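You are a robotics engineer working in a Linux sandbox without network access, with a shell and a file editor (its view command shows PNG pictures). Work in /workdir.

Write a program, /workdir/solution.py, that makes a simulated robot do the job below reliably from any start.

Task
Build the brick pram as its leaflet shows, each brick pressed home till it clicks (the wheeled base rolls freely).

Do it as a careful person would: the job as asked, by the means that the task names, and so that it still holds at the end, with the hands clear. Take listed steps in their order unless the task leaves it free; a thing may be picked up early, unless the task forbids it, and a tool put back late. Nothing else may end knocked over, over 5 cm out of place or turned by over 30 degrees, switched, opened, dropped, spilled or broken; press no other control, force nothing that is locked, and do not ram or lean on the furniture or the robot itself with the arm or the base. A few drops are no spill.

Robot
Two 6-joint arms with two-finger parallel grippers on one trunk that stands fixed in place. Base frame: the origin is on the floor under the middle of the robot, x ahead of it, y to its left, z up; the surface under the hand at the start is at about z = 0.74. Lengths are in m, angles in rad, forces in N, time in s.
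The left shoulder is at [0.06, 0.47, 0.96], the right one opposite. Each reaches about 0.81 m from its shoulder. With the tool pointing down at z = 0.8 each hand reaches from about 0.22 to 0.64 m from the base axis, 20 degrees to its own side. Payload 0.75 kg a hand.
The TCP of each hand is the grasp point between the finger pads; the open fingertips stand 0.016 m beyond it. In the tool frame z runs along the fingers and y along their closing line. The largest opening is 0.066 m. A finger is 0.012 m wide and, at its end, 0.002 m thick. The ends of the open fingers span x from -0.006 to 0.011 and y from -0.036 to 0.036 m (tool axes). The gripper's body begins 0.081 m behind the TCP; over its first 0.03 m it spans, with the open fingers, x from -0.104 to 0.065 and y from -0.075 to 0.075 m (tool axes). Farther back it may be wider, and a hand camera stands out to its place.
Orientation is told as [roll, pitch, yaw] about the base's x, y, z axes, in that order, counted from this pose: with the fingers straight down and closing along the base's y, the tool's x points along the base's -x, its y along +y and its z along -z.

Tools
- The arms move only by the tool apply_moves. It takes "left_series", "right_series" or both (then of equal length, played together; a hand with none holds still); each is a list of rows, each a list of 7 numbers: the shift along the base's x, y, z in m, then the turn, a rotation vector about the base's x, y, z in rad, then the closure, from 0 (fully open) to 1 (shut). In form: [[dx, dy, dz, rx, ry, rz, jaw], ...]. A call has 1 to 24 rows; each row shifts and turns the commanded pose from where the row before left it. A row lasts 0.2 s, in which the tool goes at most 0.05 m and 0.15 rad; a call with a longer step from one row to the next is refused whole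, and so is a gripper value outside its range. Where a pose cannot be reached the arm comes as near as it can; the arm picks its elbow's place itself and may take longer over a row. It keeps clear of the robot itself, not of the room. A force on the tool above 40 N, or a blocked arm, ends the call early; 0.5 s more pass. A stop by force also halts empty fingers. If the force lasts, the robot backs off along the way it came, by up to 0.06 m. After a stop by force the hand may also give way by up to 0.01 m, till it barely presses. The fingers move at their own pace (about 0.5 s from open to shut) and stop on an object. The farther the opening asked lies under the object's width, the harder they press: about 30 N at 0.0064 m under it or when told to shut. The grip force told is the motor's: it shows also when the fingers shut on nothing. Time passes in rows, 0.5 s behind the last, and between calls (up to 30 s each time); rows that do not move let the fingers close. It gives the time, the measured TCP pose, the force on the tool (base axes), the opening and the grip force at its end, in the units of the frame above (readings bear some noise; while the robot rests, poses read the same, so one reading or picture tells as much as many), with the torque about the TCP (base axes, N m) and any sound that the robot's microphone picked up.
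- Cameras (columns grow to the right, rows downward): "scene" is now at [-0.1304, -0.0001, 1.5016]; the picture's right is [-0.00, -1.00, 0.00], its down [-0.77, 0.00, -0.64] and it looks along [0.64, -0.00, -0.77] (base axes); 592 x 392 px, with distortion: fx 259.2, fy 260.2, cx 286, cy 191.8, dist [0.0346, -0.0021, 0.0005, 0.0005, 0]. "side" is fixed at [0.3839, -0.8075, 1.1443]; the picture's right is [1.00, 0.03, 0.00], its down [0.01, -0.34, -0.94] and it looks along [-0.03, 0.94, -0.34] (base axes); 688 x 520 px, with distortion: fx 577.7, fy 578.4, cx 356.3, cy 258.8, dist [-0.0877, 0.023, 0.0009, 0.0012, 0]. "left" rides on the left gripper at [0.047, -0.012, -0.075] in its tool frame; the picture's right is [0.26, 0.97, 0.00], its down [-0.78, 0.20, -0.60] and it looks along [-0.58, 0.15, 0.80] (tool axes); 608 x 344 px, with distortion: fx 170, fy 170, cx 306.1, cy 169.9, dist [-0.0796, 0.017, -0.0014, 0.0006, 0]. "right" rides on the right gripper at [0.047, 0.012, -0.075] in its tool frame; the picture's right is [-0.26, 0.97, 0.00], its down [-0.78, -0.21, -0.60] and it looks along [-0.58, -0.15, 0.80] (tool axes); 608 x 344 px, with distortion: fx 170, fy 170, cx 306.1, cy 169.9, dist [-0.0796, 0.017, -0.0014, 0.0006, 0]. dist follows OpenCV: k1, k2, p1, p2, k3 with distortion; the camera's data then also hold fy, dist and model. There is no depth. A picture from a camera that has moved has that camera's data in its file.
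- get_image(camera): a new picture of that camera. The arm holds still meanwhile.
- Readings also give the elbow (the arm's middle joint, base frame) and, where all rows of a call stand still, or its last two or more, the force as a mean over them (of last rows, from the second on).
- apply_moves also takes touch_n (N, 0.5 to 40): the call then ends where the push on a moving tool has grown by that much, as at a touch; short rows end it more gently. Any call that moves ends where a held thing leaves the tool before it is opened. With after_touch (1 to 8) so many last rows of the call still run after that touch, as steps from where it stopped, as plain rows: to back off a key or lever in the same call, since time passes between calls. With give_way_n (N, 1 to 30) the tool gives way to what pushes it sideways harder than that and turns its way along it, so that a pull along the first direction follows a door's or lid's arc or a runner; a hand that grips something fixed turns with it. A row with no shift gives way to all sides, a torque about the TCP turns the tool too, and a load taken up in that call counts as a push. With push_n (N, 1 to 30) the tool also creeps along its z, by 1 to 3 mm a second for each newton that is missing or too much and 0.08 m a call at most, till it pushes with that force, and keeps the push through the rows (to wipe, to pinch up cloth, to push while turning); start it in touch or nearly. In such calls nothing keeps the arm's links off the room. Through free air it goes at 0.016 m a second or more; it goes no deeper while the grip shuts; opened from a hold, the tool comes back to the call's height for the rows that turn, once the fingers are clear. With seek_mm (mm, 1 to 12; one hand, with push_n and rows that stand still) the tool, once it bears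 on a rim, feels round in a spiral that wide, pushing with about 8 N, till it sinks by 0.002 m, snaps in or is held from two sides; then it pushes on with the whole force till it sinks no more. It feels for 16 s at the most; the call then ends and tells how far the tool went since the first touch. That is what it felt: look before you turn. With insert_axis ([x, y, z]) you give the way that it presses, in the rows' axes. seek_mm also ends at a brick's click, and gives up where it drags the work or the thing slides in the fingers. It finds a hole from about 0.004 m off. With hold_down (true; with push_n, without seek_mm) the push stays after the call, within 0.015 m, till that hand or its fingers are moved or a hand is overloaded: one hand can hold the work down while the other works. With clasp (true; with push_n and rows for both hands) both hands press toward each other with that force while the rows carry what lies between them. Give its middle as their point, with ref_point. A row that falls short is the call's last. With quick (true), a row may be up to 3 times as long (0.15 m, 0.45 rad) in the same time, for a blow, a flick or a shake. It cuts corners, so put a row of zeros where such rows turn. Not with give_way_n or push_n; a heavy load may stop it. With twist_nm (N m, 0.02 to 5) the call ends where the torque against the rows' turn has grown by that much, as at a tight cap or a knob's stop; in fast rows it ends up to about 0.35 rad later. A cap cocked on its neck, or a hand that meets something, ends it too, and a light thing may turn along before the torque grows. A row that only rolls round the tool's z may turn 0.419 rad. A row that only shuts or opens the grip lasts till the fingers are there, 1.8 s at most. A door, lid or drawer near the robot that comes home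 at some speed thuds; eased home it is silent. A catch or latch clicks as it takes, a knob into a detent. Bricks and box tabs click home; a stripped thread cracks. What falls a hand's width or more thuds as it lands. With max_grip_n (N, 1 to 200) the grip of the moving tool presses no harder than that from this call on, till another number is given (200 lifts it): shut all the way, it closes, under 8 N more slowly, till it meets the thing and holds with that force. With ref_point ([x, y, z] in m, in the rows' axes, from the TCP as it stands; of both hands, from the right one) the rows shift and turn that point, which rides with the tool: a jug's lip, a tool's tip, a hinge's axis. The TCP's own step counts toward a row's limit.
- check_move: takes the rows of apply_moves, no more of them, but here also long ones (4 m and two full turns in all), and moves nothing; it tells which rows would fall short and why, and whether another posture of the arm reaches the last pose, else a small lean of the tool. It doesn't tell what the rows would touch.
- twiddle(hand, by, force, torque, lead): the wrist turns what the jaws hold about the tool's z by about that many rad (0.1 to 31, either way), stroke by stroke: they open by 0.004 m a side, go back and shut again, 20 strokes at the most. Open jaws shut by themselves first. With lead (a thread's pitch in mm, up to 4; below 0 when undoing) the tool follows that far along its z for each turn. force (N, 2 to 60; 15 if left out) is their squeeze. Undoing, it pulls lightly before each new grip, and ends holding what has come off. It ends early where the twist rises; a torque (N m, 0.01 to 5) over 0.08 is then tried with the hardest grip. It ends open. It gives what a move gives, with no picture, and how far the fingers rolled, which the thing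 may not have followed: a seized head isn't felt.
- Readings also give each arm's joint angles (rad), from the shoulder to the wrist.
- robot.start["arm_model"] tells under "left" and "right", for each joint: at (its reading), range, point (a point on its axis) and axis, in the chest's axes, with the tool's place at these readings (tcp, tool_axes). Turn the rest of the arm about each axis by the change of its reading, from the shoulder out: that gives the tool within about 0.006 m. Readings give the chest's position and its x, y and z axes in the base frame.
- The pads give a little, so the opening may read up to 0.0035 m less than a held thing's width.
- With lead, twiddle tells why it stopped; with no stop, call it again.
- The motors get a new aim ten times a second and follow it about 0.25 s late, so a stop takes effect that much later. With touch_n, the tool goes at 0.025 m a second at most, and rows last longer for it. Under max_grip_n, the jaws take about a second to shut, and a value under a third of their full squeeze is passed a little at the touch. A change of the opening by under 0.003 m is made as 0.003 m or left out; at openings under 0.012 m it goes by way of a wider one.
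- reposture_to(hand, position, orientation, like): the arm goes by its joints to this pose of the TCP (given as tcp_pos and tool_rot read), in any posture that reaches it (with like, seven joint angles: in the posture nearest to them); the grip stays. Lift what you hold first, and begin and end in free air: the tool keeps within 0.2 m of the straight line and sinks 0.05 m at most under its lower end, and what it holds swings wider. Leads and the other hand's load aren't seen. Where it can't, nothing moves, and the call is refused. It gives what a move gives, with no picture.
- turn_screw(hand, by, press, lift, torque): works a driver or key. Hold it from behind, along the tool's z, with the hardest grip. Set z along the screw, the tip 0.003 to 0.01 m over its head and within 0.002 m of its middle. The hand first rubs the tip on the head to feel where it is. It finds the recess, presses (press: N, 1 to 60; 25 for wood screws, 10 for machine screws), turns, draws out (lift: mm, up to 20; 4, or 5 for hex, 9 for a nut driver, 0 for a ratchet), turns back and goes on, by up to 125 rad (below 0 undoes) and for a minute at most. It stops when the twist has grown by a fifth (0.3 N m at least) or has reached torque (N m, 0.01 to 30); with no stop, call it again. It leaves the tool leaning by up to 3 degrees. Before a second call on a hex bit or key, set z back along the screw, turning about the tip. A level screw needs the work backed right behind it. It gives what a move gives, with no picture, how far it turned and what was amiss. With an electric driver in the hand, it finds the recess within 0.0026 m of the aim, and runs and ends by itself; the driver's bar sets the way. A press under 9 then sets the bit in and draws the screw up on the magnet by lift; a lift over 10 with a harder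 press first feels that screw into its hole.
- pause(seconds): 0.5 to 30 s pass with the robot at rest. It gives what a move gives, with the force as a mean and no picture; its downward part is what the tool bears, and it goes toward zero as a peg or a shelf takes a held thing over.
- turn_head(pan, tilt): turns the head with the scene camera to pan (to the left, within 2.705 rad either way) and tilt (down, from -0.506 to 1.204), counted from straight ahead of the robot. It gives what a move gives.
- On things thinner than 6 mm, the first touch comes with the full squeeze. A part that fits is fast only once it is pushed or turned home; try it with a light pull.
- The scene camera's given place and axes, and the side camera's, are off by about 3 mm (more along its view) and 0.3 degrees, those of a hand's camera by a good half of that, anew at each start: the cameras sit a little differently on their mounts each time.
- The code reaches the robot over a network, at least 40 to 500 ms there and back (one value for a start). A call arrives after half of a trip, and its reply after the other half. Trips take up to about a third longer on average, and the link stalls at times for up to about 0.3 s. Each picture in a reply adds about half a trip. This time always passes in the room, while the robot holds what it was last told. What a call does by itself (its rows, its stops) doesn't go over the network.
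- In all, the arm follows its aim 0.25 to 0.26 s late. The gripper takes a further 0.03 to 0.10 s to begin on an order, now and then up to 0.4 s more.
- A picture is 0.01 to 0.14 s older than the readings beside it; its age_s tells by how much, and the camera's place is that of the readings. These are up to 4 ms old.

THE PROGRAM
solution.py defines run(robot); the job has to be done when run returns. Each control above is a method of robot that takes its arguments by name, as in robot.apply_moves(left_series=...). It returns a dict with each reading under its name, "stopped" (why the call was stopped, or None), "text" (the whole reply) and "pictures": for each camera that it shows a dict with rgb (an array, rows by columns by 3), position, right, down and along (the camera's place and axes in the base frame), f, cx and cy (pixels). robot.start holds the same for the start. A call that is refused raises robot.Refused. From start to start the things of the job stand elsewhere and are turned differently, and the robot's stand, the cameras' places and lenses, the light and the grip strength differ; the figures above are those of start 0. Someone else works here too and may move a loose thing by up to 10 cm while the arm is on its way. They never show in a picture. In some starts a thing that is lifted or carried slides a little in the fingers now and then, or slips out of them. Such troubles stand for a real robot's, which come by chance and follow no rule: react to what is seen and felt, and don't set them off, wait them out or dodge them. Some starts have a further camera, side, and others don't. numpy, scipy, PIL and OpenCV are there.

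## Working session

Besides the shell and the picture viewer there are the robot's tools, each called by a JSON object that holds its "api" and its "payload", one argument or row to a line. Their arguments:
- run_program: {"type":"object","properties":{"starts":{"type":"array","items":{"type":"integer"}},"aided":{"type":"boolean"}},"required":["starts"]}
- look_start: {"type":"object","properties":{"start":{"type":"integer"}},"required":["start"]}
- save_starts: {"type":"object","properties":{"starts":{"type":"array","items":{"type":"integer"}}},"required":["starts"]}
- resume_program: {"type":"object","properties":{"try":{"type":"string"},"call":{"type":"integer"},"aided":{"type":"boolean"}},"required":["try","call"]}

Start 0 reads:
clock: 0.0
left_tcp_pos: [0.3738, 0.188, 1.0203]
left_tool_rot: [0.007, 0.007, 0.0]
left_ft_force: [0.6, -0.5, -0.4]
left_moment: [0.04, 0.02, -0.04]
left_width: 0.0659
left_gripper_force: 0.1
left_joint angles: [0.731, 0.223, 0.0, 1.41, 0.0, 1.518, 0.73]
left_elbow: [0.153, 0.387, 1.239]
right_tcp_pos: [0.2819, -0.068, 1.0477]
right_tool_rot: [-0.011, 0.007, 0.002]
right_ft_force: [0.4, 0.4, 0.9]
right_moment: [-0.02, -0.01, -0.01]
right_width: 0.0659
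right_gripper_force: 0.1
right_joint angles: [1.066, 0.367, 0.0, 1.108, 0.002, 1.679, 1.065]
right_elbow: [0.1389, -0.3269, 1.2191]
chest position: [0.0001, 0.0003, 0.96]
chest axes: [[1.0, 0.0, 0.0], [0.0, 1.0, 0.0], [0.0, 0.0, 1.0]]
head pan, tilt: [-0.002, 0.88]
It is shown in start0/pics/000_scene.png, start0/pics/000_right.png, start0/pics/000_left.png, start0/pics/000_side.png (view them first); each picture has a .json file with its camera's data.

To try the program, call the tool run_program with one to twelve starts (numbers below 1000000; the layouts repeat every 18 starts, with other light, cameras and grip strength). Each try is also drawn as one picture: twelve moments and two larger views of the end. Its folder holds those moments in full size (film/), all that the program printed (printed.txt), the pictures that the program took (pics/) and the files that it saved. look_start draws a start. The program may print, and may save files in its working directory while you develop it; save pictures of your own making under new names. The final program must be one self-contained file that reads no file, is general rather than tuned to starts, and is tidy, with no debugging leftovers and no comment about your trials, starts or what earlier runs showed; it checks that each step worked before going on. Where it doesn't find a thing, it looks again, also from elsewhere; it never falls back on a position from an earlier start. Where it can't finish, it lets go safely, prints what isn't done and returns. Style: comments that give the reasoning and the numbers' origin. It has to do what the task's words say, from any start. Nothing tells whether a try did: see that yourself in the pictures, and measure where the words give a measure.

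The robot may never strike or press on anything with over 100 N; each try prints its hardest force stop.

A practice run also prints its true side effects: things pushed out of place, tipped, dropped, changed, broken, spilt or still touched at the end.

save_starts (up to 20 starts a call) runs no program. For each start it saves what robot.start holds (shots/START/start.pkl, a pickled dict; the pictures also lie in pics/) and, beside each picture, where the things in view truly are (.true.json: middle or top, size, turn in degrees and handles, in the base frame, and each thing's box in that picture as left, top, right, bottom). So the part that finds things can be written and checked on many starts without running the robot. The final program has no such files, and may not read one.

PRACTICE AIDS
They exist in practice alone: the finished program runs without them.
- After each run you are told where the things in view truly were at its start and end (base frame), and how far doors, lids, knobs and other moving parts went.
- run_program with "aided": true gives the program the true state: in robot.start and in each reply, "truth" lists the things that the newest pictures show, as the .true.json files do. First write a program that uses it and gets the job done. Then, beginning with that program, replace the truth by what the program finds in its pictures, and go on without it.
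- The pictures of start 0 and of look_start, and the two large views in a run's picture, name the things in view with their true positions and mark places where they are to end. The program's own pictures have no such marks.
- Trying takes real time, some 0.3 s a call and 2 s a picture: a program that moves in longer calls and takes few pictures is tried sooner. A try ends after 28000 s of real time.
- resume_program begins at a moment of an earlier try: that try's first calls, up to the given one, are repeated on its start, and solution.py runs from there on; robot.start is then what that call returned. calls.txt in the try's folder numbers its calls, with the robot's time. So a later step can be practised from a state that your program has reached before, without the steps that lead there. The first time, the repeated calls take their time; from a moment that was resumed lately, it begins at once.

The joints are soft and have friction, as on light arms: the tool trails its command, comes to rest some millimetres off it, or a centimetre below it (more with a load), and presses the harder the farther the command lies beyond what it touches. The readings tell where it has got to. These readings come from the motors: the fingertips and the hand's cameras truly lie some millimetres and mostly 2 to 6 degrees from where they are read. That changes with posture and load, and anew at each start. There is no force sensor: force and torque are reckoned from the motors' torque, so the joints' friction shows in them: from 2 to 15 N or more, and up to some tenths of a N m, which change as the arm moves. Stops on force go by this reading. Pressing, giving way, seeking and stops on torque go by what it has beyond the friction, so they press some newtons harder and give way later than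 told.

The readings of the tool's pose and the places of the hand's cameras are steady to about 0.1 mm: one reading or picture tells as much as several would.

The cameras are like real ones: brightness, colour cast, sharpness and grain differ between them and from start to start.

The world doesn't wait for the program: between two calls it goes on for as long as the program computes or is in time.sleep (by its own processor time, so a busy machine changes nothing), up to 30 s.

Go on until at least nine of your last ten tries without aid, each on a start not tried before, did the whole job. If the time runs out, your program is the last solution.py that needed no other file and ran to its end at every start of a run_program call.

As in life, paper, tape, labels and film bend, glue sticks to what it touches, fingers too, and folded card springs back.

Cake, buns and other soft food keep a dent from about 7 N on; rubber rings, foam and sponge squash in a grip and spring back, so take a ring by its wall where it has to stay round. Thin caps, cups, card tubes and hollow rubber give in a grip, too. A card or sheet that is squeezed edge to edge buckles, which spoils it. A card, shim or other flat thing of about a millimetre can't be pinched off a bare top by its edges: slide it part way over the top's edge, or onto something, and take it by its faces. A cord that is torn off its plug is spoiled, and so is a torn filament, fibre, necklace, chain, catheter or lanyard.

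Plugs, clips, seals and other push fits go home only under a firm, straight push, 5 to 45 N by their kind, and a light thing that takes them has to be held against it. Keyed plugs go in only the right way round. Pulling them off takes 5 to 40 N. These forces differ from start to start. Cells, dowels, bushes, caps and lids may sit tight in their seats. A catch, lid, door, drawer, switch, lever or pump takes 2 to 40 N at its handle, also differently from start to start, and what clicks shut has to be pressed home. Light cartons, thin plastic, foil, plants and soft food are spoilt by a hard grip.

```bash
cd /workdir; ls -laR . | head -60; cat start0/pics/*.json; nproc; free -g; python3 -V; pip list 2>/dev/null
```

```text
.:
total 16
drwxr-xr-x  4 agent agent 4096 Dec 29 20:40 .
drwxr-xr-x 22 root  root  4096 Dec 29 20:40 ..
drwxr-xr-x  2 agent agent 4096 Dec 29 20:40 pics
drwxr-xr-x  3 agent agent 4096 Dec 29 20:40 start0

./pics:
total 8
drwxr-xr-x 2 agent agent 4096 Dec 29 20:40 .
drwxr-xr-x 4 agent agent 4096 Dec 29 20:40 ..

./start0:
total 12
drwxr-xr-x 3 agent agent 4096 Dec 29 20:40 .
drwxr-xr-x 4 agent agent 4096 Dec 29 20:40 ..
drwxr-xr-x 2 agent agent 4096 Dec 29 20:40 pics

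./start0/pics:
total 1504
drwxr-xr-x 2 agent agent   4096 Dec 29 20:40 .
drwxr-xr-x 3 agent agent   4096 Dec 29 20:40 ..
-rw-r--r-- 1 agent agent    276 Jan  1  1970 000_left.json
-rw-r--r-- 1 agent agent 333811 Jan  1  1970 000_left.png
-rw-r--r-- 1 agent agent    278 Jan  1  1970 000_right.json
-rw-r--r-- 1 agent agent 328744 Jan  1  1970 000_right.png
-rw-r--r-- 1 agent agent    274 Jan  1  1970 000_scene.json
-rw-r--r-- 1 agent agent 345989 Jan  1  1970 000_scene.png
-rw-r--r-- 1 agent agent    275 Jan  1  1970 000_side.json
-rw-r--r-- 1 agent agent 497961 Jan  1  1970 000_side.png
{"position": [0.3272, 0.1745, 1.0967], "right": [-0.2563, 0.9666, 0.0079], "down": [0.7795, 0.2019, 0.5929], "along": [0.5715, 0.1581, -0.8053], "f": 170.0, "cx": 306.1, "cy": 169.9, "fy": 170.0, "dist": [-0.0796, 0.017, -0.0014, 0.0006, 0], "model": "radial", "age_s": 0.024}{"position": [0.2346, -0.0554, 1.1239], "right": [0.2533, 0.9673, -0.0121], "down": [0.7793, -0.1967, 0.595], "along": [0.5731, -0.1602, -0.8037], "f": 170.0, "cx": 306.1, "cy": 169.9, "fy": 170.0, "dist": [-0.0796, 0.017, -0.0014, 0.0006, 0], "model": "radial", "age_s": 0.031}{"position": [-0.1304, -0.0001, 1.5016], "right": [-0.0015, -1.0, 0.0], "down": [-0.7705, 0.0012, -0.6374], "along": [0.6374, -0.001, -0.7706], "f": 259.2, "cx": 286.0, "cy": 191.8, "fy": 260.2, "dist": [0.0346, -0.0021, 0.0005, 0.0005, 0], "model": "radial", "age_s": 0.03}{"position": [0.3839, -0.8075, 1.1443], "right": [0.9995, 0.0305, 0.0], "down": [0.0104, -0.3391, -0.9407], "along": [-0.0287, 0.9403, -0.3392], "f": 577.7, "cx": 356.3, "cy": 258.8, "fy": 578.4, "dist": [-0.0877, 0.023, 0.0009, 0.0012, 0], "model": "radial", "age_s": 0.022}2
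               total        used        free      shared  buff/cache   available
Mem:               3           0           3           0           0           3
Swap:              0           0           0
Python 3.13.15
```

View /workdir/start0/pics/000_scene.png

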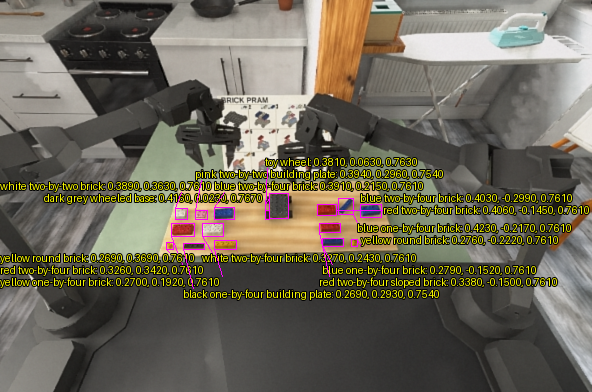

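View /workdir/start0/pics/000_right.png

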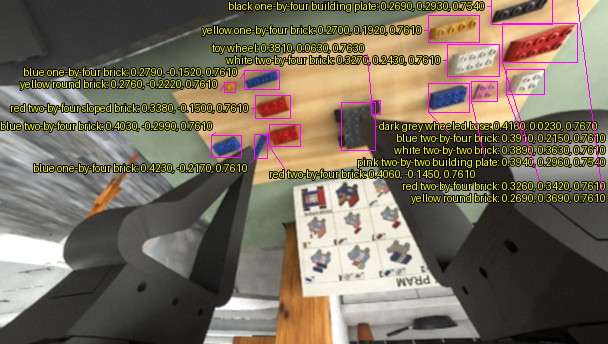

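View /workdir/start0/pics/000_left.png

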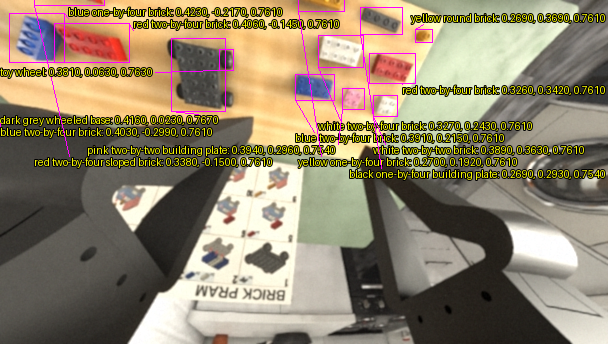

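View /workdir/start0/pics/000_side.png

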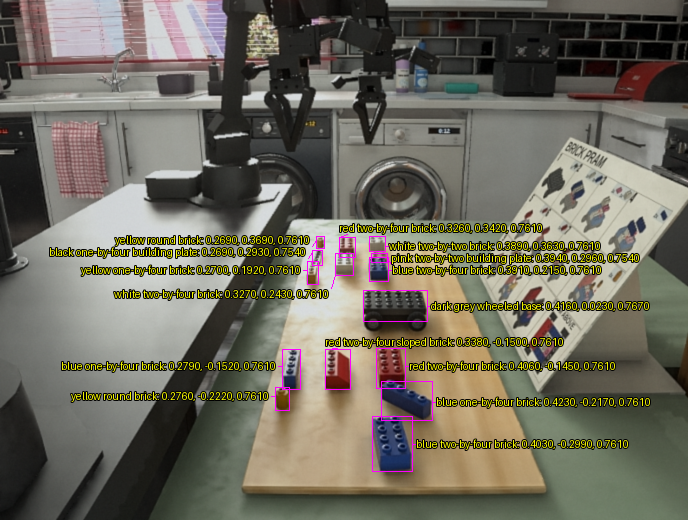

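{"api": "save_starts", "payload": {
  "starts": [0,1,2,3,4,5,6,7,8,9,10,11,12,13,14,15,16,17]
}}

```text
shots/0: start.pkl, pics/000_scene.true.json, pics/000_right.true.json, pics/000_left.true.json, pics/000_side.true.json
shots/1: start.pkl, pics/000_scene.true.json, pics/000_right.true.json, pics/000_left.true.json, pics/000_side.true.json
shots/2: start.pkl, pics/000_scene.true.json, pics/000_right.true.json, pics/000_left.true.json, pics/000_side.true.json
shots/3: start.pkl, pics/000_scene.true.json, pics/000_right.true.json, pics/000_left.true.json, pics/000_side.true.json
shots/4: start.pkl, pics/000_scene.true.json, pics/000_right.true.json, pics/000_left.true.json, pics/000_side.true.json
shots/5: start.pkl, pics/000_scene.true.json, pics/000_right.true.json, pics/000_left.true.json, pics/000_side.true.json
shots/6: start.pkl, pics/000_scene.true.json, pics/000_right.true.json, pics/000_left.true.json, pics/000_side.true.json
shots/7: start.pkl, pics/000_scene.true.json, pics/000_right.true.json, pics/000_left.true.json, pics/000_side.true.json
shots/8: start.pkl, pics/000_scene.true.json, pics/000_right.true.json, pics/000_left.true.json, pics/000_side.true.json
shots/9: start.pkl, pics/000_scene.true.json, pics/000_right.true.json, pics/000_left.true.json, pics/000_side.true.json
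shots/10: start.pkl, pics/000_scene.true.json, pics/000_right.true.json, pics/000_left.true.json, pics/000_side.true.json
shots/11: start.pkl, pics/000_scene.true.json, pics/000_right.true.json, pics/000_left.true.json, pics/000_side.true.json
shots/12: start.pkl, pics/000_scene.true.json, pics/000_right.true.json, pics/000_left.true.json, pics/000_side.true.json
shots/13: start.pkl, pics/000_scene.true.json, pics/000_right.true.json, pics/000_left.true.json, pics/000_side.true.json
shots/14: start.pkl, pics/000_scene.true.json, pics/000_right.true.json, pics/000_left.true.json, pics/000_side.true.json
shots/15: start.pkl, pics/000_scene.true.json, pics/000_right.true.json, pics/000_left.true.json, pics/000_side.true.json
shots/16: start.pkl, pics/000_scene.true.json, pics/000_right.true.json, pics/000_left.true.json, pics/000_side.true.json
shots/17: start.pkl, pics/000_scene.true.json, pics/000_right.true.json, pics/000_left.true.json, pics/000_side.true.json
```

```bash
cd /workdir; ls -R shots | head -40; python3 -c "
import numpy, scipy, cv2, PIL; print(numpy.__version__, scipy.__version__, cv2.__version__, PIL.__version__)"; python3 -c "import matplotlib; print(matplotlib.__version__)"; which gcc cc g++
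```

```text
shots:
0
1
10
11
12
13
14
15
16
17
2
3
4
5
6
7
8
9

shots/0:
pics
start.pkl

shots/0/pics:
000_left.json
000_left.png
000_left.true.json
000_right.json
000_right.png
000_right.true.json
000_scene.json
000_scene.png
000_scene.true.json
000_side.json
000_side.png
000_side.true.json

shots/1:
pics
2.3.5 1.16.1 4.12.0 12.3.0Traceback (most recent call last):
  File "<string>", line 1, in <module>
    import matplotlib; print(matplotlib.__version__)
    ^^^^^^^^^^^^^^^^^
ModuleNotFoundError: No module named 'matplotlib'
which: no gcc in (/usr/local/sbin:/usr/local/bin:/usr/sbin:/usr/bin:/sbin:/bin)
which: no cc in (/usr/local/sbin:/usr/local/bin:/usr/sbin:/usr/bin:/sbin:/bin)
which: no g++ in (/usr/local/sbin:/usr/local/bin:/usr/sbin:/usr/bin:/sbin:/bin)
```

```bash
cd /workdir; cat shots/0/pics/000_scene.true.json; echo; python3 -c "
import pickle
d=pickle.load(open('shots/0/start.pkl','rb'))
for k,v in d.items():
    if k=='pictures':
        for c,p in v.items(): print(c,{a:(b if a!='rgb' else b.shape) for a,b in p.items()})
    else: print(k,':',v)
"
```

```text
{"time_s": 0.0, "things": [{"name": "dark grey wheeled base", "centre": [0.416, 0.023, 0.767], "size": [0.096, 0.09, 0.036], "yaw": 2.0, "tilt": 0, "foot_top_z": [0.749, 0.785], "box": [269, 193, 288, 218]}, {"name": "blue two-by-four brick", "centre": [0.403, -0.299, 0.761], "size": [0.064, 0.032, 0.023], "yaw": 98.0, "tilt": 0, "foot_top_z": [0.749, 0.772], "box": [360, 204, 381, 217]}, {"name": "white two-by-four brick", "centre": [0.327, 0.243, 0.761], "size": [0.064, 0.032, 0.023], "yaw": 92.0, "tilt": 0, "foot_top_z": [0.749, 0.772], "box": [202, 223, 223, 236]}, {"name": "blue two-by-four brick", "centre": [0.391, 0.215, 0.761], "size": [0.064, 0.032, 0.023], "yaw": 94.0, "tilt": 0, "foot_top_z":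 [0.749, 0.772], "box": [214, 207, 234, 219]}, {"name": "white two-by-two brick", "centre": [0.389, 0.363, 0.761], "size": [0.032, 0.032, 0.023], "yaw": 95.0, "tilt": 0, "foot_top_z": [0.749, 0.772], "box": [175, 208, 187, 219]}, {"name": "pink two-by-two building plate", "centre": [0.394, 0.296, 0.754], "size": [0.032, 0.032, 0.011], "yaw": 87.0, "tilt": 0, "foot_top_z": [0.749, 0.76], "box": [195, 210, 207, 219]}, {"name": "blue one-by-four brick", "centre": [0.423, -0.217, 0.761], "size": [0.064, 0.016, 0.023], "yaw": 138.0, "tilt": 0, "foot_top_z": [0.749, 0.772], "box": [338, 198, 353, 214]}, {"name": "blue one-by-four brick", "centre": [0.279, -0.152, 0.761], "size": [0.064, 0.016, 0.023], "yaw": 92.0, "tilt": 0, "foot_top_z": [0.749, 0.772], "box": [322, 238, 343, 246]}, {"name": "red two-by-four brick", "centre": [0.406, -0.145, 0.761], "size": [0.064, 0.032, 0.023], "yaw": 93.0, "tilt": 0, "foot_top_z": [0.749, 0.772], "box": [317, 204, 336, 215]}, {"name": "red two-by-four brick", "centre": [0.326, 0.342, 0.761], "size": [0.064, 0.032, 0.023], "yaw": 93.0, "tilt": 0, "foot_top_z": [0.749, 0.772], "box": [171, 223, 194, 236]}, {"name": "red two-by-four sloped brick", "centre": [0.338, -0.15, 0.761], "size": [0.032, 0.064, 0.023], "yaw": 3.0, "tilt": 0, "foot_top_z": [0.749, 0.772], "box": [319, 223, 340, 232]}, {"name": "yellow round brick", "centre": [0.269, 0.369, 0.761], "size": [0.016, 0.016, 0.023], "yaw": -90.0, "tilt": 0, "foot_top_z": [0.749, 0.772], "box": [166, 242, 173, 249]}, {"name": "yellow round brick", "centre": [0.276, -0.222, 0.761], "size": [0.016, 0.016, 0.023], "yaw": 115.0, "tilt": 0, "foot_top_z": [0.749, 0.772], "box": [351, 239, 357, 246]}, {"name": "yellow one-by-four brick", "centre": [0.27, 0.192, 0.761], "size": [0.064, 0.016, 0.023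], "yaw": 92.0, "tilt": 0, "foot_top_z": [0.749, 0.772], "box": [214, 240, 236, 249]}, {"name": "black one-by-four building plate", "centre": [0.269, 0.293, 0.754], "size": [0.064, 0.016, 0.011], "yaw": -90.0, "tilt": 0, "foot_top_z": [0.749, 0.76], "box": [183, 243, 204, 249]}, {"name": "toy wheel", "centre": [0.381, 0.063, 0.763], "moves": "turns", "axis": [-0.03, 1.0, 0.0], "pivot": [0.381, 0.063, 0.763], "now": 0.0, "shut_open": [0.0, 360.0], "box": [265, 210, 269, 219]}]}
stopped : None
text : clock: 0.0
left_tcp_pos: [0.3738, 0.188, 1.0203]
left_tool_rot: [0.007, 0.007, 0.0]
left_ft_force: [0.6, -0.5, -0.4]
left_moment: [0.04, 0.02, -0.04]
left_width: 0.0659
left_gripper_force: 0.1
left_joint angles: [0.731, 0.223, 0.0, 1.41, 0.0, 1.518, 0.73]
left_elbow: [0.153, 0.387, 1.239]
right_tcp_pos: [0.2819, -0.068, 1.0477]
right_tool_rot: [-0.011, 0.007, 0.002]
right_ft_force: [0.4, 0.4, 0.9]
right_moment: [-0.02, -0.01, -0.01]
right_width: 0.0659
right_gripper_force: 0.1
right_joint angles: [1.066, 0.367, 0.0, 1.108, 0.002, 1.679, 1.065]
right_elbow: [0.1389, -0.3269, 1.2191]
chest position: [0.0001, 0.0003, 0.96]
chest axes: [[1.0, 0.0, 0.0], [0.0, 1.0, 0.0], [0.0, 0.0, 1.0]]
head pan, tilt: [-0.002, 0.88]
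clock : 0.0
left_tcp_pos : [0.3738, 0.188, 1.0203]
left_tool_rot : [0.007, 0.007, 0.0]
left_ft_force : [0.6, -0.5, -0.4]
left_moment : [0.04, 0.02, -0.04]
left_width : 0.0659
left_gripper_force : 0.1
left_joint angles : [0.731, 0.223, 0.0, 1.41, 0.0, 1.518, 0.73]
left_elbow : [0.153, 0.387, 1.239]
right_tcp_pos : [0.2819, -0.068, 1.0477]
right_tool_rot : [-0.011, 0.007, 0.002]
right_ft_force : [0.4, 0.4, 0.9]
right_moment : [-0.02, -0.01, -0.01]
right_width : 0.0659
right_gripper_force : 0.1
right_joint angles : [1.066, 0.367, 0.0, 1.108, 0.002, 1.679, 1.065]
right_elbow : [0.1389, -0.3269, 1.2191]
chest position : [0.0001, 0.0003, 0.96]
chest axes : [[1.0, 0.0, 0.0], [0.0, 1.0, 0.0], [0.0, 0.0, 1.0]]
head pan, tilt : [-0.002, 0.88]
scene {'position': array([-1.3040e-01, -1.0000e-04,  1.5016e+00]), 'right': array([-0.0015, -1.    ,  0.    ]), 'down': array([-0.7705,  0.0012, -0.6374]), 'along': array([ 0.6374, -0.001 , -0.7706]), 'f': 259.2, 'cx': 286.0, 'cy': 191.8, 'fy': 260.2, 'dist': array([ 0.0346, -0.0021,  0.0005,  0.0005,  0.    ]), 'model': 'radial', 'age_s': 0.03, 'rgb': (392, 592, 3)}
right {'position': array([ 0.2346, -0.0554,  1.1239]), 'right': array([ 0.2533,  0.9673, -0.0121]), 'down': array([ 0.7793, -0.1967,  0.595 ]), 'along': array([ 0.5731, -0.1602, -0.8037]), 'f': 170.0, 'cx': 306.1, 'cy': 169.9, 'fy': 170.0, 'dist': array([-0.0796,  0.017 , -0.0014,  0.0006,  0.    ]), 'model': 'radial', 'age_s': 0.031, 'rgb': (344, 608, 3)}
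left {'position': array([0.3272, 0.1745, 1.0967]), 'right': array([-0.2563,  0.9666,  0.0079]), 'down': array([0.7795, 0.2019, 0.5929]), 'along': array([ 0.5715,  0.1581, -0.8053]), 'f': 170.0, 'cx': 306.1, 'cy': 169.9, 'fy': 170.0, 'dist': array([-0.0796,  0.017 , -0.0014,  0.0006,  0.    ]), 'model': 'radial', 'age_s': 0.024, 'rgb': (344, 608, 3)}
side {'position': array([ 0.3839, -0.8075,  1.1443]), 'right': array([0.9995, 0.0305, 0.    ]), 'down': array([ 0.0104, -0.3391, -0.9407]), 'along': array([-0.0287,  0.9403, -0.3392]), 'f': 577.7, 'cx': 356.3, 'cy': 258.8, 'fy': 578.4, 'dist': array([-0.0877,  0.023 ,  0.0009,  0.0012,  0.    ]), 'model': 'radial', 'age_s': 0.022, 'rgb': (520, 688, 3)}
arm_model : {'left': {'at': [0.73199, 0.22427, 0.0, 1.4104, 0.00017, 1.51826, 0.73042], 'range': [[-3.05433, 3.05433], [-1.81514, 1.22173], [0.0, 0.0], [0.03491, 3.10669], [-3.05433, 3.05433], [-1.8326, 2.19911], [-3.05433, 3.05433]], 'point': [[0.06, 0.47, -0.048], [0.06, 0.47, 0.0], [0.06, 0.47, 0.0], [0.1528, 0.3866, 0.2792], [0.3013, 0.2532, 0.2665], [0.3755, 0.1865, 0.2601], [0.3746, 0.1873, 0.1553]], 'axis': [[0.0, 0.0, -1.0], [0.6684, 0.7438, 0.0], [0.0, 0.0, 0.0], [0.6684, 0.7438, 0.0], [-0.7423, 0.667, 0.0639], [0.6684, 0.7438, -0.0001], [0.0086, -0.0076, 0.9999]], 'slides': [False, False, False, False, False, False, False], 'tcp': [0.3739, 0.188, 0.0604], 'tool_axes': [[-1.0, 0.0008, 0.0078], [0.0009, 1.0, 0.0076], [-0.0078, 0.0076, -0.9999]]}, 'right': {'at': [1.06622, 0.36722, 0.0, 1.10759, 0.00122, 1.67953, 1.06413], 'range': [[-3.05433, 3.05433], [-1.81514, 1.22173], [0.0, 0.0], [0.03491, 3.10669], [-3.05433, 3.05433], [-1.8326, 2.19911], [-3.05433, 3.05433]], 'point': [[0.06, -0.47, -0.0481], [0.06, -0.47, 0.0], [0.06, -0.47, 0.0], [0.1389, -0.3271, 0.2586], [0.2352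, -0.1528, 0.2778], [0.2833, -0.0657, 0.2874], [0.2825, -0.0668, 0.1827]], 'axis': [[0.0, 0.0, 1.0], [-0.8754, 0.4834, 0.0], [0.0, 0.0, 0.0], [-0.8754, 0.4834, 0.0], [0.4812, 0.8714, 0.0959], [-0.8754, 0.4833, 0.0012], [-0.0072, -0.0106, -0.9999]], 'slides': [False, False, False, False, False, False, False], 'tcp': [0.2819, -0.0678, 0.0877], 'tool_axes': [[-1.0, -0.0015, 0.0064], [-0.0015, 0.9999, -0.0106], [-0.0064, -0.0106, -0.9999]]}}
```

```bash
cd /workdir; mkdir -p tmp; python3 -c "
import pickle,cv2,numpy as np
ims=[]
for s in range(18):
    d=pickle.load(open(f'shots/{s}/start.pkl','rb'))
    print(s,{c:(p['rgb'].shape,round(p['f'])) for c,p in d['pictures'].items()}, d['pictures']['scene']['position'])
    im=cv2.resize(d['pictures']['scene']['rgb'][...,::-1],(592,392)); cv2.putText(im,str(s),(5,25),0,1,(0,0,255),2); ims.append(im)
cv2.imwrite('tmp/a.png',np.vstack([np.hstack(ims[i*3:i*3+3]) for i in range(3)]))
cv2.imwrite('tmp/b.png',np.vstack([np.hstack(ims[9+i*3:9+i*3+3]) for i in range(3)]))
"
```

```text
0 {'scene': ((392, 592, 3), 259), 'right': ((344, 608, 3), 170), 'left': ((344, 608, 3), 170), 'side': ((520, 688, 3), 578)} [-1.3040e-01 -1.0000e-04  1.5016e+00]
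1 {'scene': ((392, 592, 3), 242), 'right': ((344, 608, 3), 170), 'left': ((344, 608, 3), 170), 'side': ((520, 688, 3), 586)} [-0.1356 -0.0218  1.499 ]
2 {'scene': ((392, 592, 3), 251), 'right': ((344, 608, 3), 170), 'left': ((344, 608, 3), 170), 'side': ((520, 688, 3), 610)} [-0.1384 -0.0109  1.4926]
3 {'scene': ((392, 592, 3), 272), 'right': ((344, 608, 3), 170), 'left': ((344, 608, 3), 170), 'side': ((520, 688, 3), 652)} [-0.1305  0.0085  1.5022]
4 {'scene': ((392, 592, 3), 270), 'right': ((344, 608, 3), 170), 'left': ((344, 608, 3), 170), 'side': ((520, 688, 3), 557)} [-0.1358 -0.0032  1.4946]
5 {'scene': ((392, 592, 3), 227), 'right': ((344, 608, 3), 170), 'left': ((344, 608, 3), 170), 'side': ((520, 688, 3), 589)} [-0.123  -0.0033  1.5143]
6 {'scene': ((392, 592, 3), 238), 'right': ((344, 608, 3), 170), 'left': ((344, 608, 3), 170), 'side': ((520, 688, 3), 652)} [-0.1278 -0.013   1.5071]
7 {'scene': ((392, 592, 3), 235), 'right': ((344, 608, 3), 170), 'left': ((344, 608, 3), 170), 'side': ((520, 688, 3), 613)} [-0.139  -0.0254  1.4963]
8 {'scene': ((392, 592, 3), 311), 'right': ((344, 608, 3), 170), 'left': ((344, 608, 3), 170), 'side': ((520, 688, 3), 580)} [-0.1353 -0.0258  1.501 ]
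9 {'scene': ((392, 592, 3), 228), 'right': ((344, 608, 3), 170), 'left': ((344, 608, 3), 170), 'side': ((520, 688, 3), 612)} [-0.1345 -0.0041  1.4963]
10 {'scene': ((392, 592, 3), 300), 'right': ((344, 608, 3), 170), 'left': ((344, 608, 3), 170), 'side': ((520, 688, 3), 567)} [-0.1367 -0.0055  1.4937]
11 {'scene': ((392, 592, 3), 276), 'right': ((344, 608, 3), 170), 'left': ((344, 608, 3), 170), 'side': ((520, 688, 3), 578)} [-0.1259 -0.0183  1.5126]
12 {'scene': ((392, 592, 3), 307), 'right': ((344, 608, 3), 170), 'left': ((344, 608, 3), 170), 'side': ((520, 688, 3), 652)} [-0.1317 -0.005   1.5   ]
13 {'scene': ((392, 592, 3), 288), 'right': ((344, 608, 3), 170), 'left': ((344, 608, 3), 170), 'side': ((520, 688, 3), 644)} [-0.141  -0.0169  1.491 ]
14 {'scene': ((392, 592, 3), 261), 'right': ((344, 608, 3), 170), 'left': ((344, 608, 3), 170), 'side': ((520, 688, 3), 624)} [-1.2540e-01  1.5000e-03  1.5095e+00]
15 {'scene': ((392, 592, 3), 272), 'right': ((344, 608, 3), 170), 'left': ((344, 608, 3), 170), 'side': ((520, 688, 3), 596)} [-1.2600e-01  1.5000e-03  1.5086e+00]
16 {'scene': ((392, 592, 3), 266), 'right': ((344, 608, 3), 170), 'left': ((344, 608, 3), 170), 'side': ((520, 688, 3), 549)} [-1.2360e-01 -1.2000e-03  1.5129e+00]
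17 {'scene': ((392, 592, 3), 271), 'right': ((344, 608, 3), 170), 'left': ((344, 608, 3), 170), 'side': ((520, 688, 3), 610)} [-1.4150e-01 -6.0000e-04  1.4884e+00]
```

View /workdir/tmp/a.png

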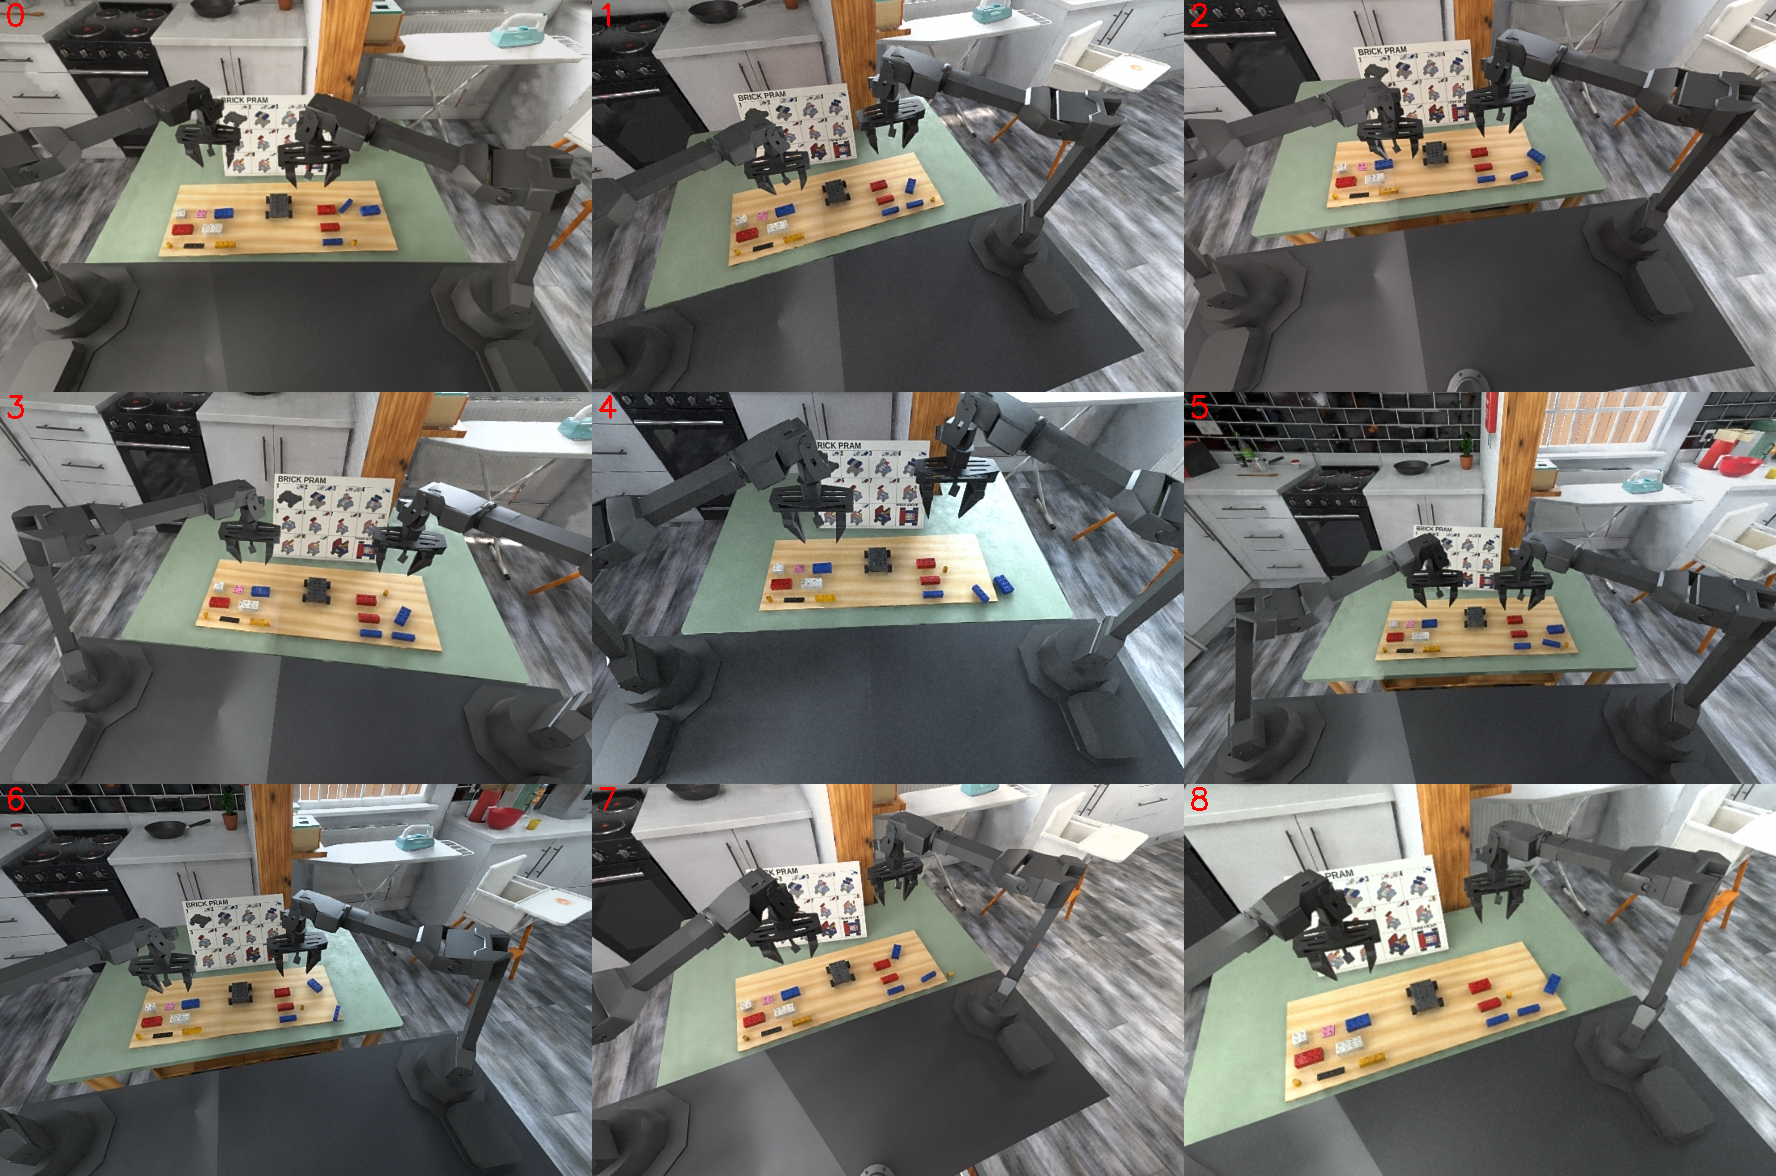

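View /workdir/tmp/b.png

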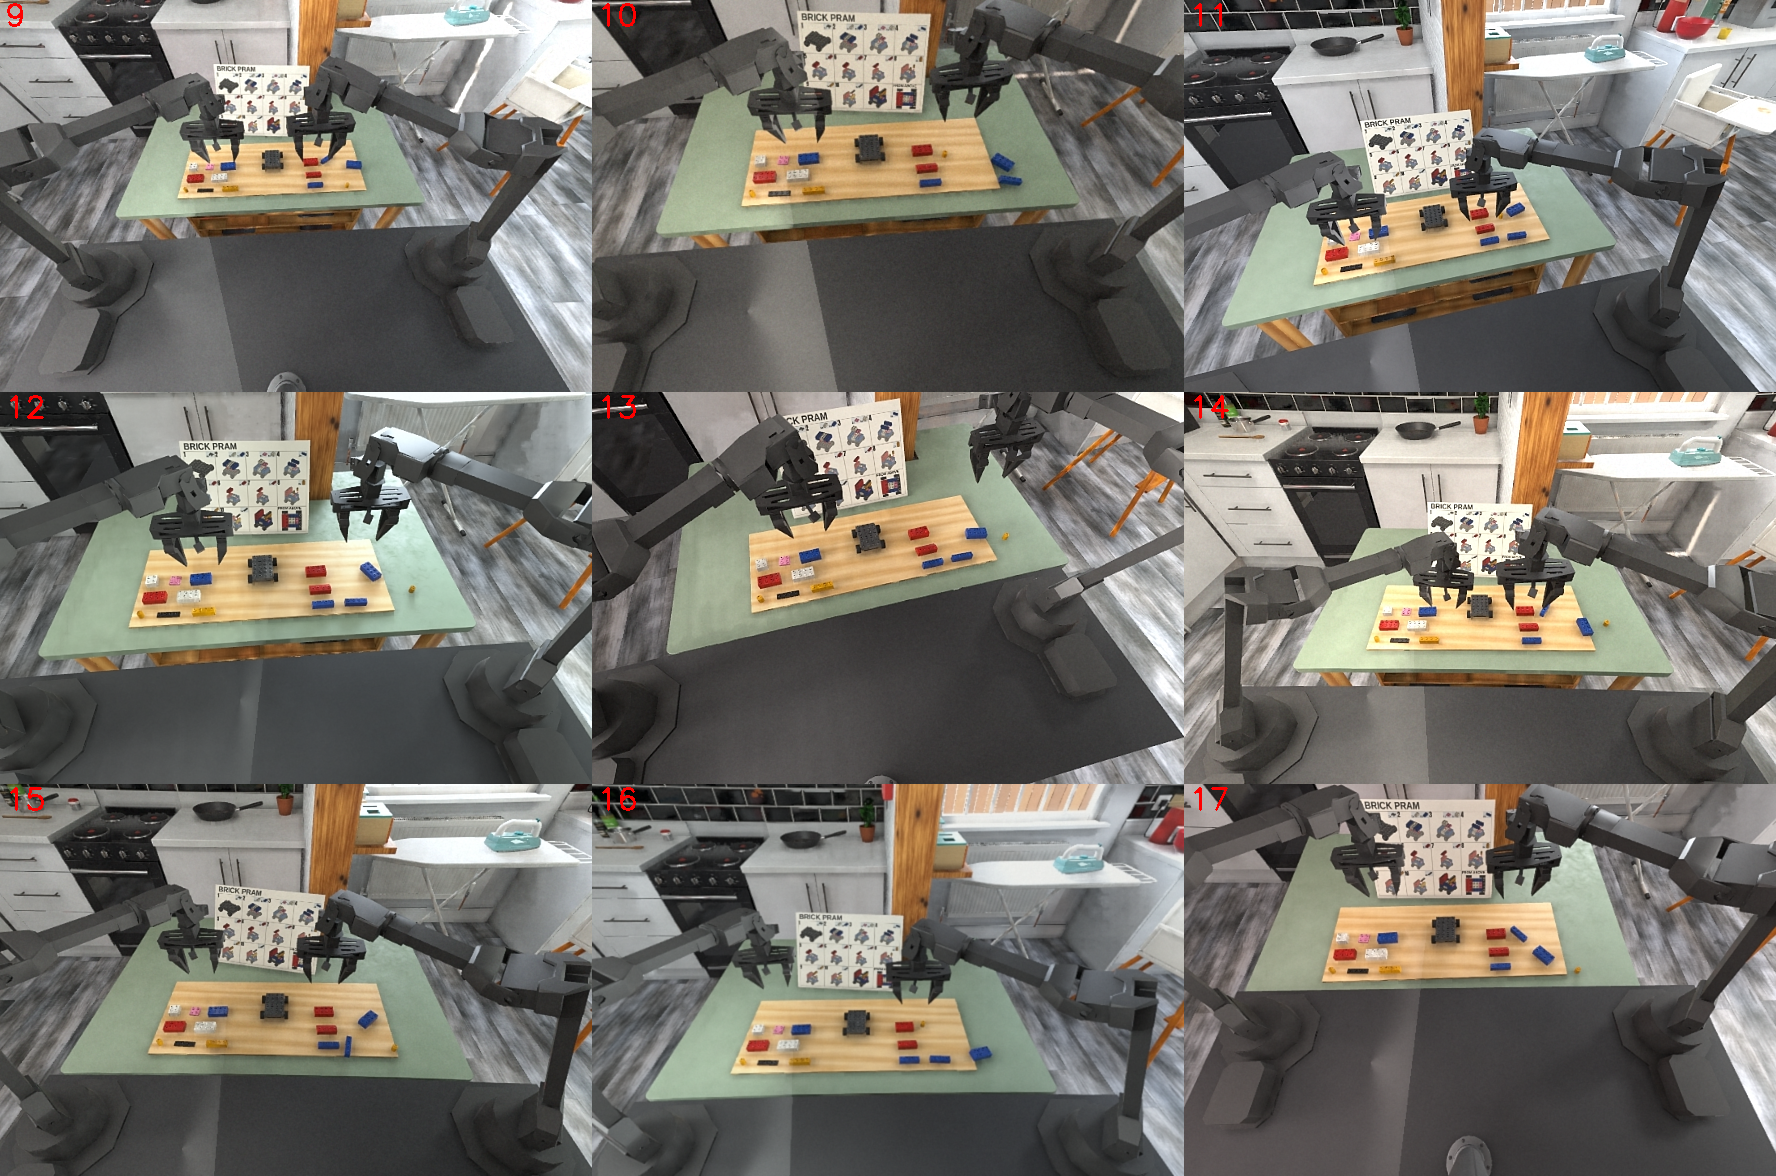

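```bash
cd /workdir; python3 -c "
import json,glob
for s in range(18):
    T={}
    for f in sorted(glob.glob(f'shots/{s}/pics/*.true.json')):
        for t in json.load(open(f))['things']:
            T[(t['name'],tuple(t['centre']))]=t
    print('---',s)
    print('; '.join('%s %.0f,%.0f,%.0f y%s'%(k[0].replace('-by-','x').replace('two','2').replace('four','4').replace('one','1').replace(' brick','').replace('building ',''),k[1][0]*1e3,k[1][1]*1e3,k[1][2]*1e3,t.get('yaw')) for k,t in sorted(T.items()) if 'toy' not in k[0]))
"
```

```text
--- 0
black 1x4 plate 269,293,754 y-90.0; blue 1x4 279,-152,761 y92.0; blue 1x4 423,-217,761 y138.0; blue 2x4 391,215,761 y94.0; blue 2x4 403,-299,761 y98.0; dark grey wheeled base 416,23,767 y2.0; pink 2x2 plate 394,296,754 y87.0; red 2x4 326,342,761 y93.0; red 2x4 406,-145,761 y93.0; red 2x4 sloped 338,-150,761 y3.0; white 2x4 327,243,761 y92.0; white 2x2 389,363,761 y95.0; yellow 1x4 270,192,761 y92.0; yellow round 269,369,761 y-90.0; yellow round 276,-222,761 y115.0
--- 1
black 1x4 plate 315,244,754 y-91.0; blue 1x4 319,-202,761 y92.0; blue 1x4 321,-298,761 y88.0; blue 2x4 407,-316,761 y146.0; blue 2x4 436,164,761 y94.0; dark grey wheeled base 458,-28,767 y1.0; pink 2x2 plate 440,245,754 y87.0; red 2x4 372,292,761 y92.0; red 2x4 446,-196,761 y92.0; red 2x4 sloped 378,-200,761 y2.0; white 2x4 371,193,761 y92.0; white 2x2 436,312,761 y94.0; yellow 1x4 314,142,761 y91.0; yellow round 315,320,761 y-90.0; yellow round 321,-371,761 y93.0
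--- 2
black 1x4 plate 371,294,754 y-92.0; blue 1x4 365,-273,761 y-79.0; blue 1x4 369,-152,761 y91.0; blue 2x4 447,-360,761 y-143.0; blue 2x4 491,212,761 y93.0; dark grey wheeled base 510,20,767 y0.0; pink 2x2 plate 496,293,754 y86.0; red 2x4 430,341,761 y91.0; red 2x4 496,-148,761 y91.0; red 2x4 sloped 428,-151,761 y2.0; white 2x4 427,242,761 y91.0; white 2x2 493,360,761 y94.0; yellow 1x4 369,192,761 y90.0; yellow round 373,370,761 y-91.0; yellow round 383,-349,761 y42.0
--- 3
black 1x4 plate 321,244,754 y-92.0; blue 1x4 319,-202,761 y91.0; blue 1x4 320,-298,761 y87.0; blue 2x4 395,-309,761 y-29.0; blue 2x4 441,162,761 y93.0; dark grey wheeled base 460,-30,767 y0.0; pink 2x2 plate 446,243,754 y86.0; red 2x4 380,291,761 y91.0; red 2x4 446,-198,761 y91.0; red 2x4 sloped 378,-201,761 y2.0; white 2x4 377,192,761 y91.0; white 2x2 443,310,761 y94.0; yellow 1x4 319,142,761 y90.0; yellow round 323,320,761 y-91.0; yellow round 484,-267,761 y50.0
--- 4
black 1x4 plate 321,244,754 y-92.0; blue 1x4 315,-355,761 y-155.0; blue 1x4 319,-202,761 y91.0; blue 2x4 353,-444,752 y-163.0; blue 2x4 441,163,761 y93.0; dark grey wheeled base 460,-30,767 y0.0; pink 2x2 plate 446,243,754 y86.0; red 2x4 379,291,761 y91.0; red 2x4 446,-197,761 y91.0; red 2x4 sloped 378,-201,761 y2.0; white 2x4 377,192,761 y91.0; white 2x2 443,311,761 y94.0; yellow 1x4 319,143,761 y90.0; yellow round 323,320,761 y-91.0; yellow round 417,-260,761 y-176.0
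--- 5
black 1x4 plate 363,226,754 y-92.0; blue 1x4 362,-219,761 y91.0; blue 1x4 369,-333,761 y-107.0; blue 2x4 435,-371,761 y-85.0; blue 2x4 483,145,761 y93.0; dark grey wheeled base 502,-47,767 y0.0; pink 2x2 plate 488,226,754 y86.0; red 2x4 421,274,761 y91.0; red 2x4 489,-215,761 y92.0; red 2x4 sloped 421,-218,761 y2.0; white 2x4 419,175,761 y91.0; white 2x2 484,293,761 y94.0; yellow 1x4 361,125,761 y91.0; yellow round 362,-388,761 y93.0; yellow round 364,302,761 y-91.0
--- 6
black 1x4 plate 373,342,754 y-93.0; blue 1x4 356,-290,761 y151.0; blue 1x4 362,-104,761 y90.0; blue 2x4 491,258,761 y92.0; blue 2x4 505,-243,761 y-152.0; dark grey wheeled base 507,66,767 y-1.0; pink 2x2 plate 498,339,754 y85.0; red 2x4 432,388,761 y90.0; red 2x4 490,-102,761 y90.0; red 2x4 sloped 422,-104,761 y1.0; white 2x4 428,289,761 y90.0; white 2x2 496,406,761 y93.0; yellow 1x4 369,241,761 y89.0; yellow round 376,418,761 y-92.0; yellow round 404,-165,761 y98.0
--- 7
black 1x4 plate 271,194,754 y-92.0; blue 1x4 269,-252,761 y91.0; blue 1x4 280,-394,761 y-78.0; blue 2x4 391,112,761 y93.0; blue 2x4 440,-328,761 y-33.0; dark grey wheeled base 410,-80,767 y0.0; pink 2x2 plate 396,193,754 y86.0; red 2x4 330,241,761 y91.0; red 2x4 396,-248,761 y91.0; red 2x4 sloped 328,-251,761 y2.0; white 2x4 327,142,761 y91.0; white 2x2 393,260,761 y94.0; yellow 1x4 269,92,761 y90.0; yellow round 266,-486,748 y1.0; yellow round 273,270,761 y-91.0
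--- 8
black 1x4 plate 271,194,754 y-92.0; blue 1x4 269,-252,761 y91.0; blue 1x4 270,-348,761 y87.0; blue 2x4 330,-459,761 y132.0; blue 2x4 391,112,761 y93.0; dark grey wheeled base 410,-80,767 y0.0; pink 2x2 plate 396,193,754 y86.0; red 2x4 330,241,761 y91.0; red 2x4 396,-248,761 y91.0; red 2x4 sloped 328,-251,761 y2.0; white 2x4 327,142,761 y91.0; white 2x2 393,260,761 y94.0; yellow 1x4 269,92,761 y90.0; yellow round 273,270,761 y-91.0; yellow round 336,-317,761 y-96.0
--- 9
black 1x4 plate 421,294,754 y-92.0; blue 1x4 419,-152,761 y91.0; blue 1x4 561,-222,761 y-54.0; blue 2x4 519,-333,761 y81.0; blue 2x4 541,212,761 y93.0; dark grey wheeled base 560,20,767 y0.0; pink 2x2 plate 546,293,754 y86.0; red 2x4 480,341,761 y91.0; red 2x4 546,-148,761 y91.0; red 2x4 sloped 478,-151,761 y2.0; white 2x4 477,242,761 y91.0; white 2x2 543,360,761 y94.0; yellow 1x4 419,192,761 y90.0; yellow round 410,-281,761 y142.0; yellow round 423,370,761 y-91.0
--- 10
black 1x4 plate 371,244,754 y-92.0; blue 1x4 360,-442,756 y81.0; blue 1x4 369,-202,761 y91.0; blue 2x4 434,-444,752 y-138.0; blue 2x4 491,162,761 y93.0; dark grey wheeled base 510,-30,767 y0.0; pink 2x2 plate 496,243,754 y86.0; red 2x4 430,291,761 y91.0; red 2x4 496,-198,761 y91.0; red 2x4 sloped 428,-201,761 y2.0; white 2x4 427,192,761 y91.0; white 2x2 493,310,761 y94.0; yellow 1x4 369,142,761 y90.0; yellow round 373,320,761 y-91.0; yellow round 475,-267,761 y-32.0
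--- 11
black 1x4 plate 421,244,754 y-92.0; blue 1x4 419,-202,761 y91.0; blue 1x4 420,-298,761 y87.0; blue 2x4 537,-336,761 y108.0; blue 2x4 541,162,761 y93.0; dark grey wheeled base 560,-30,767 y0.0; pink 2x2 plate 546,243,754 y86.0; red 2x4 480,291,761 y91.0; red 2x4 546,-198,761 y91.0; red 2x4 sloped 478,-201,761 y2.0; white 2x4 477,192,761 y91.0; white 2x2 543,310,761 y94.0; yellow 1x4 419,142,761 y90.0; yellow round 423,320,761 y-91.0; yellow round 520,-273,761 y121.0
--- 12
black 1x4 plate 371,294,754 y-92.0; blue 1x4 369,-152,761 y91.0; blue 1x4 370,-248,761 y87.0; blue 2x4 483,-321,761 y-153.0; blue 2x4 491,212,761 y93.0; dark grey wheeled base 510,20,767 y0.0; pink 2x2 plate 496,293,754 y86.0; red 2x4 430,341,761 y91.0; red 2x4 496,-148,761 y91.0; red 2x4 sloped 428,-151,761 y2.0; white 2x4 427,242,761 y91.0; white 2x2 493,360,761 y94.0; yellow 1x4 369,192,761 y90.0; yellow round 373,370,761 y-91.0; yellow round 410,-432,752 y158.0
--- 13
black 1x4 plate 321,144,754 y-92.0; blue 1x4 319,-302,761 y91.0; blue 1x4 320,-398,761 y87.0; blue 2x4 398,-481,761 y78.0; blue 2x4 441,62,761 y93.0; dark grey wheeled base 460,-130,767 y0.0; pink 2x2 plate 446,143,754 y86.0; red 2x4 380,191,761 y91.0; red 2x4 446,-298,761 y91.0; red 2x4 sloped 378,-301,761 y2.0; white 2x4 377,92,761 y91.0; white 2x2 443,210,761 y94.0; yellow 1x4 319,42,761 y90.0; yellow round 323,220,761 y-91.0; yellow round 367,-574,752 y-89.0
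--- 14
black 1x4 plate 370,246,754 y-91.0; blue 1x4 370,-200,761 y91.0; blue 1x4 507,-271,761 y148.0; blue 2x4 430,-394,761 y-173.0; blue 2x4 490,165,761 y93.0; dark grey wheeled base 510,-27,767 y0.0; pink 2x2 plate 495,246,754 y86.0; red 2x4 428,293,761 y92.0; red 2x4 498,-195,761 y92.0; red 2x4 sloped 430,-199,761 y2.0; white 2x4 426,194,761 y91.0; white 2x2 491,313,761 y94.0; yellow 1x4 368,144,761 y91.0; yellow round 371,322,761 y-91.0; yellow round 453,-479,752 y21.0
--- 15
black 1x4 plate 313,326,754 y-92.0; blue 1x4 310,-179,761 y-13.0; blue 1x4 312,-120,761 y91.0; blue 2x4 412,-259,761 y132.0; blue 2x4 433,245,761 y93.0; dark grey wheeled base 453,53,767 y0.0; pink 2x2 plate 438,326,754 y86.0; red 2x4 371,373,761 y91.0; red 2x4 440,-115,761 y92.0; red 2x4 sloped 371,-119,761 y2.0; white 2x4 369,275,761 y91.0; white 2x2 435,393,761 y94.0; yellow 1x4 311,225,761 y91.0; yellow round 308,-319,761 y-52.0; yellow round 315,402,761 y-91.0
--- 16
black 1x4 plate 321,344,754 y-92.0; blue 1x4 319,-102,761 y91.0; blue 1x4 320,-198,761 y87.0; blue 2x4 342,-334,757 y-73.0; blue 2x4 441,262,761 y93.0; dark grey wheeled base 460,70,767 y0.0; pink 2x2 plate 446,343,754 y86.0; red 2x4 380,391,761 y91.0; red 2x4 446,-98,761 y91.0; red 2x4 sloped 378,-101,761 y2.0; white 2x4 377,292,761 y91.0; white 2x2 443,410,761 y94.0; yellow 1x4 319,242,761 y90.0; yellow round 323,420,761 y-91.0; yellow round 458,-164,761 y166.0
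--- 17
black 1x4 plate 281,341,754 y-91.0; blue 1x4 286,-105,761 y92.0; blue 1x4 412,-175,761 y40.0; blue 2x4 326,-245,761 y-139.0; blue 2x4 402,261,761 y94.0; dark grey wheeled base 424,69,767 y1.0; pink 2x2 plate 406,342,754 y87.0; red 2x4 338,389,761 y92.0; red 2x4 413,-98,761 y92.0; red 2x4 sloped 345,-103,761 y3.0; white 2x4 337,290,761 y92.0; white 2x2 401,409,761 y95.0; yellow 1x4 280,239,761 y91.0; yellow round 275,-347,752 y-19.0; yellow round 281,417,761 y-90.0
```

```bash
cd /workdir; python3 -c "
import pickle,cv2,numpy as np
d=pickle.load(open('shots/10/start.pkl','rb'))
im=d['pictures']['scene']['rgb'][...,::-1][0:130,190:350]
cv2.imwrite('tmp/a.png',cv2.resize(im,None,fx=7,fy=7,interpolation=cv2.INTER_CUBIC))
d=pickle.load(open('shots/0/start.pkl','rb'))
im=d['pictures']['side']['rgb'][...,::-1]
cv2.imwrite('tmp/b.png',cv2.resize(im,None,fx=2,fy=2,interpolation=cv2.INTER_CUBIC))
"
```

```text
(no output)
```

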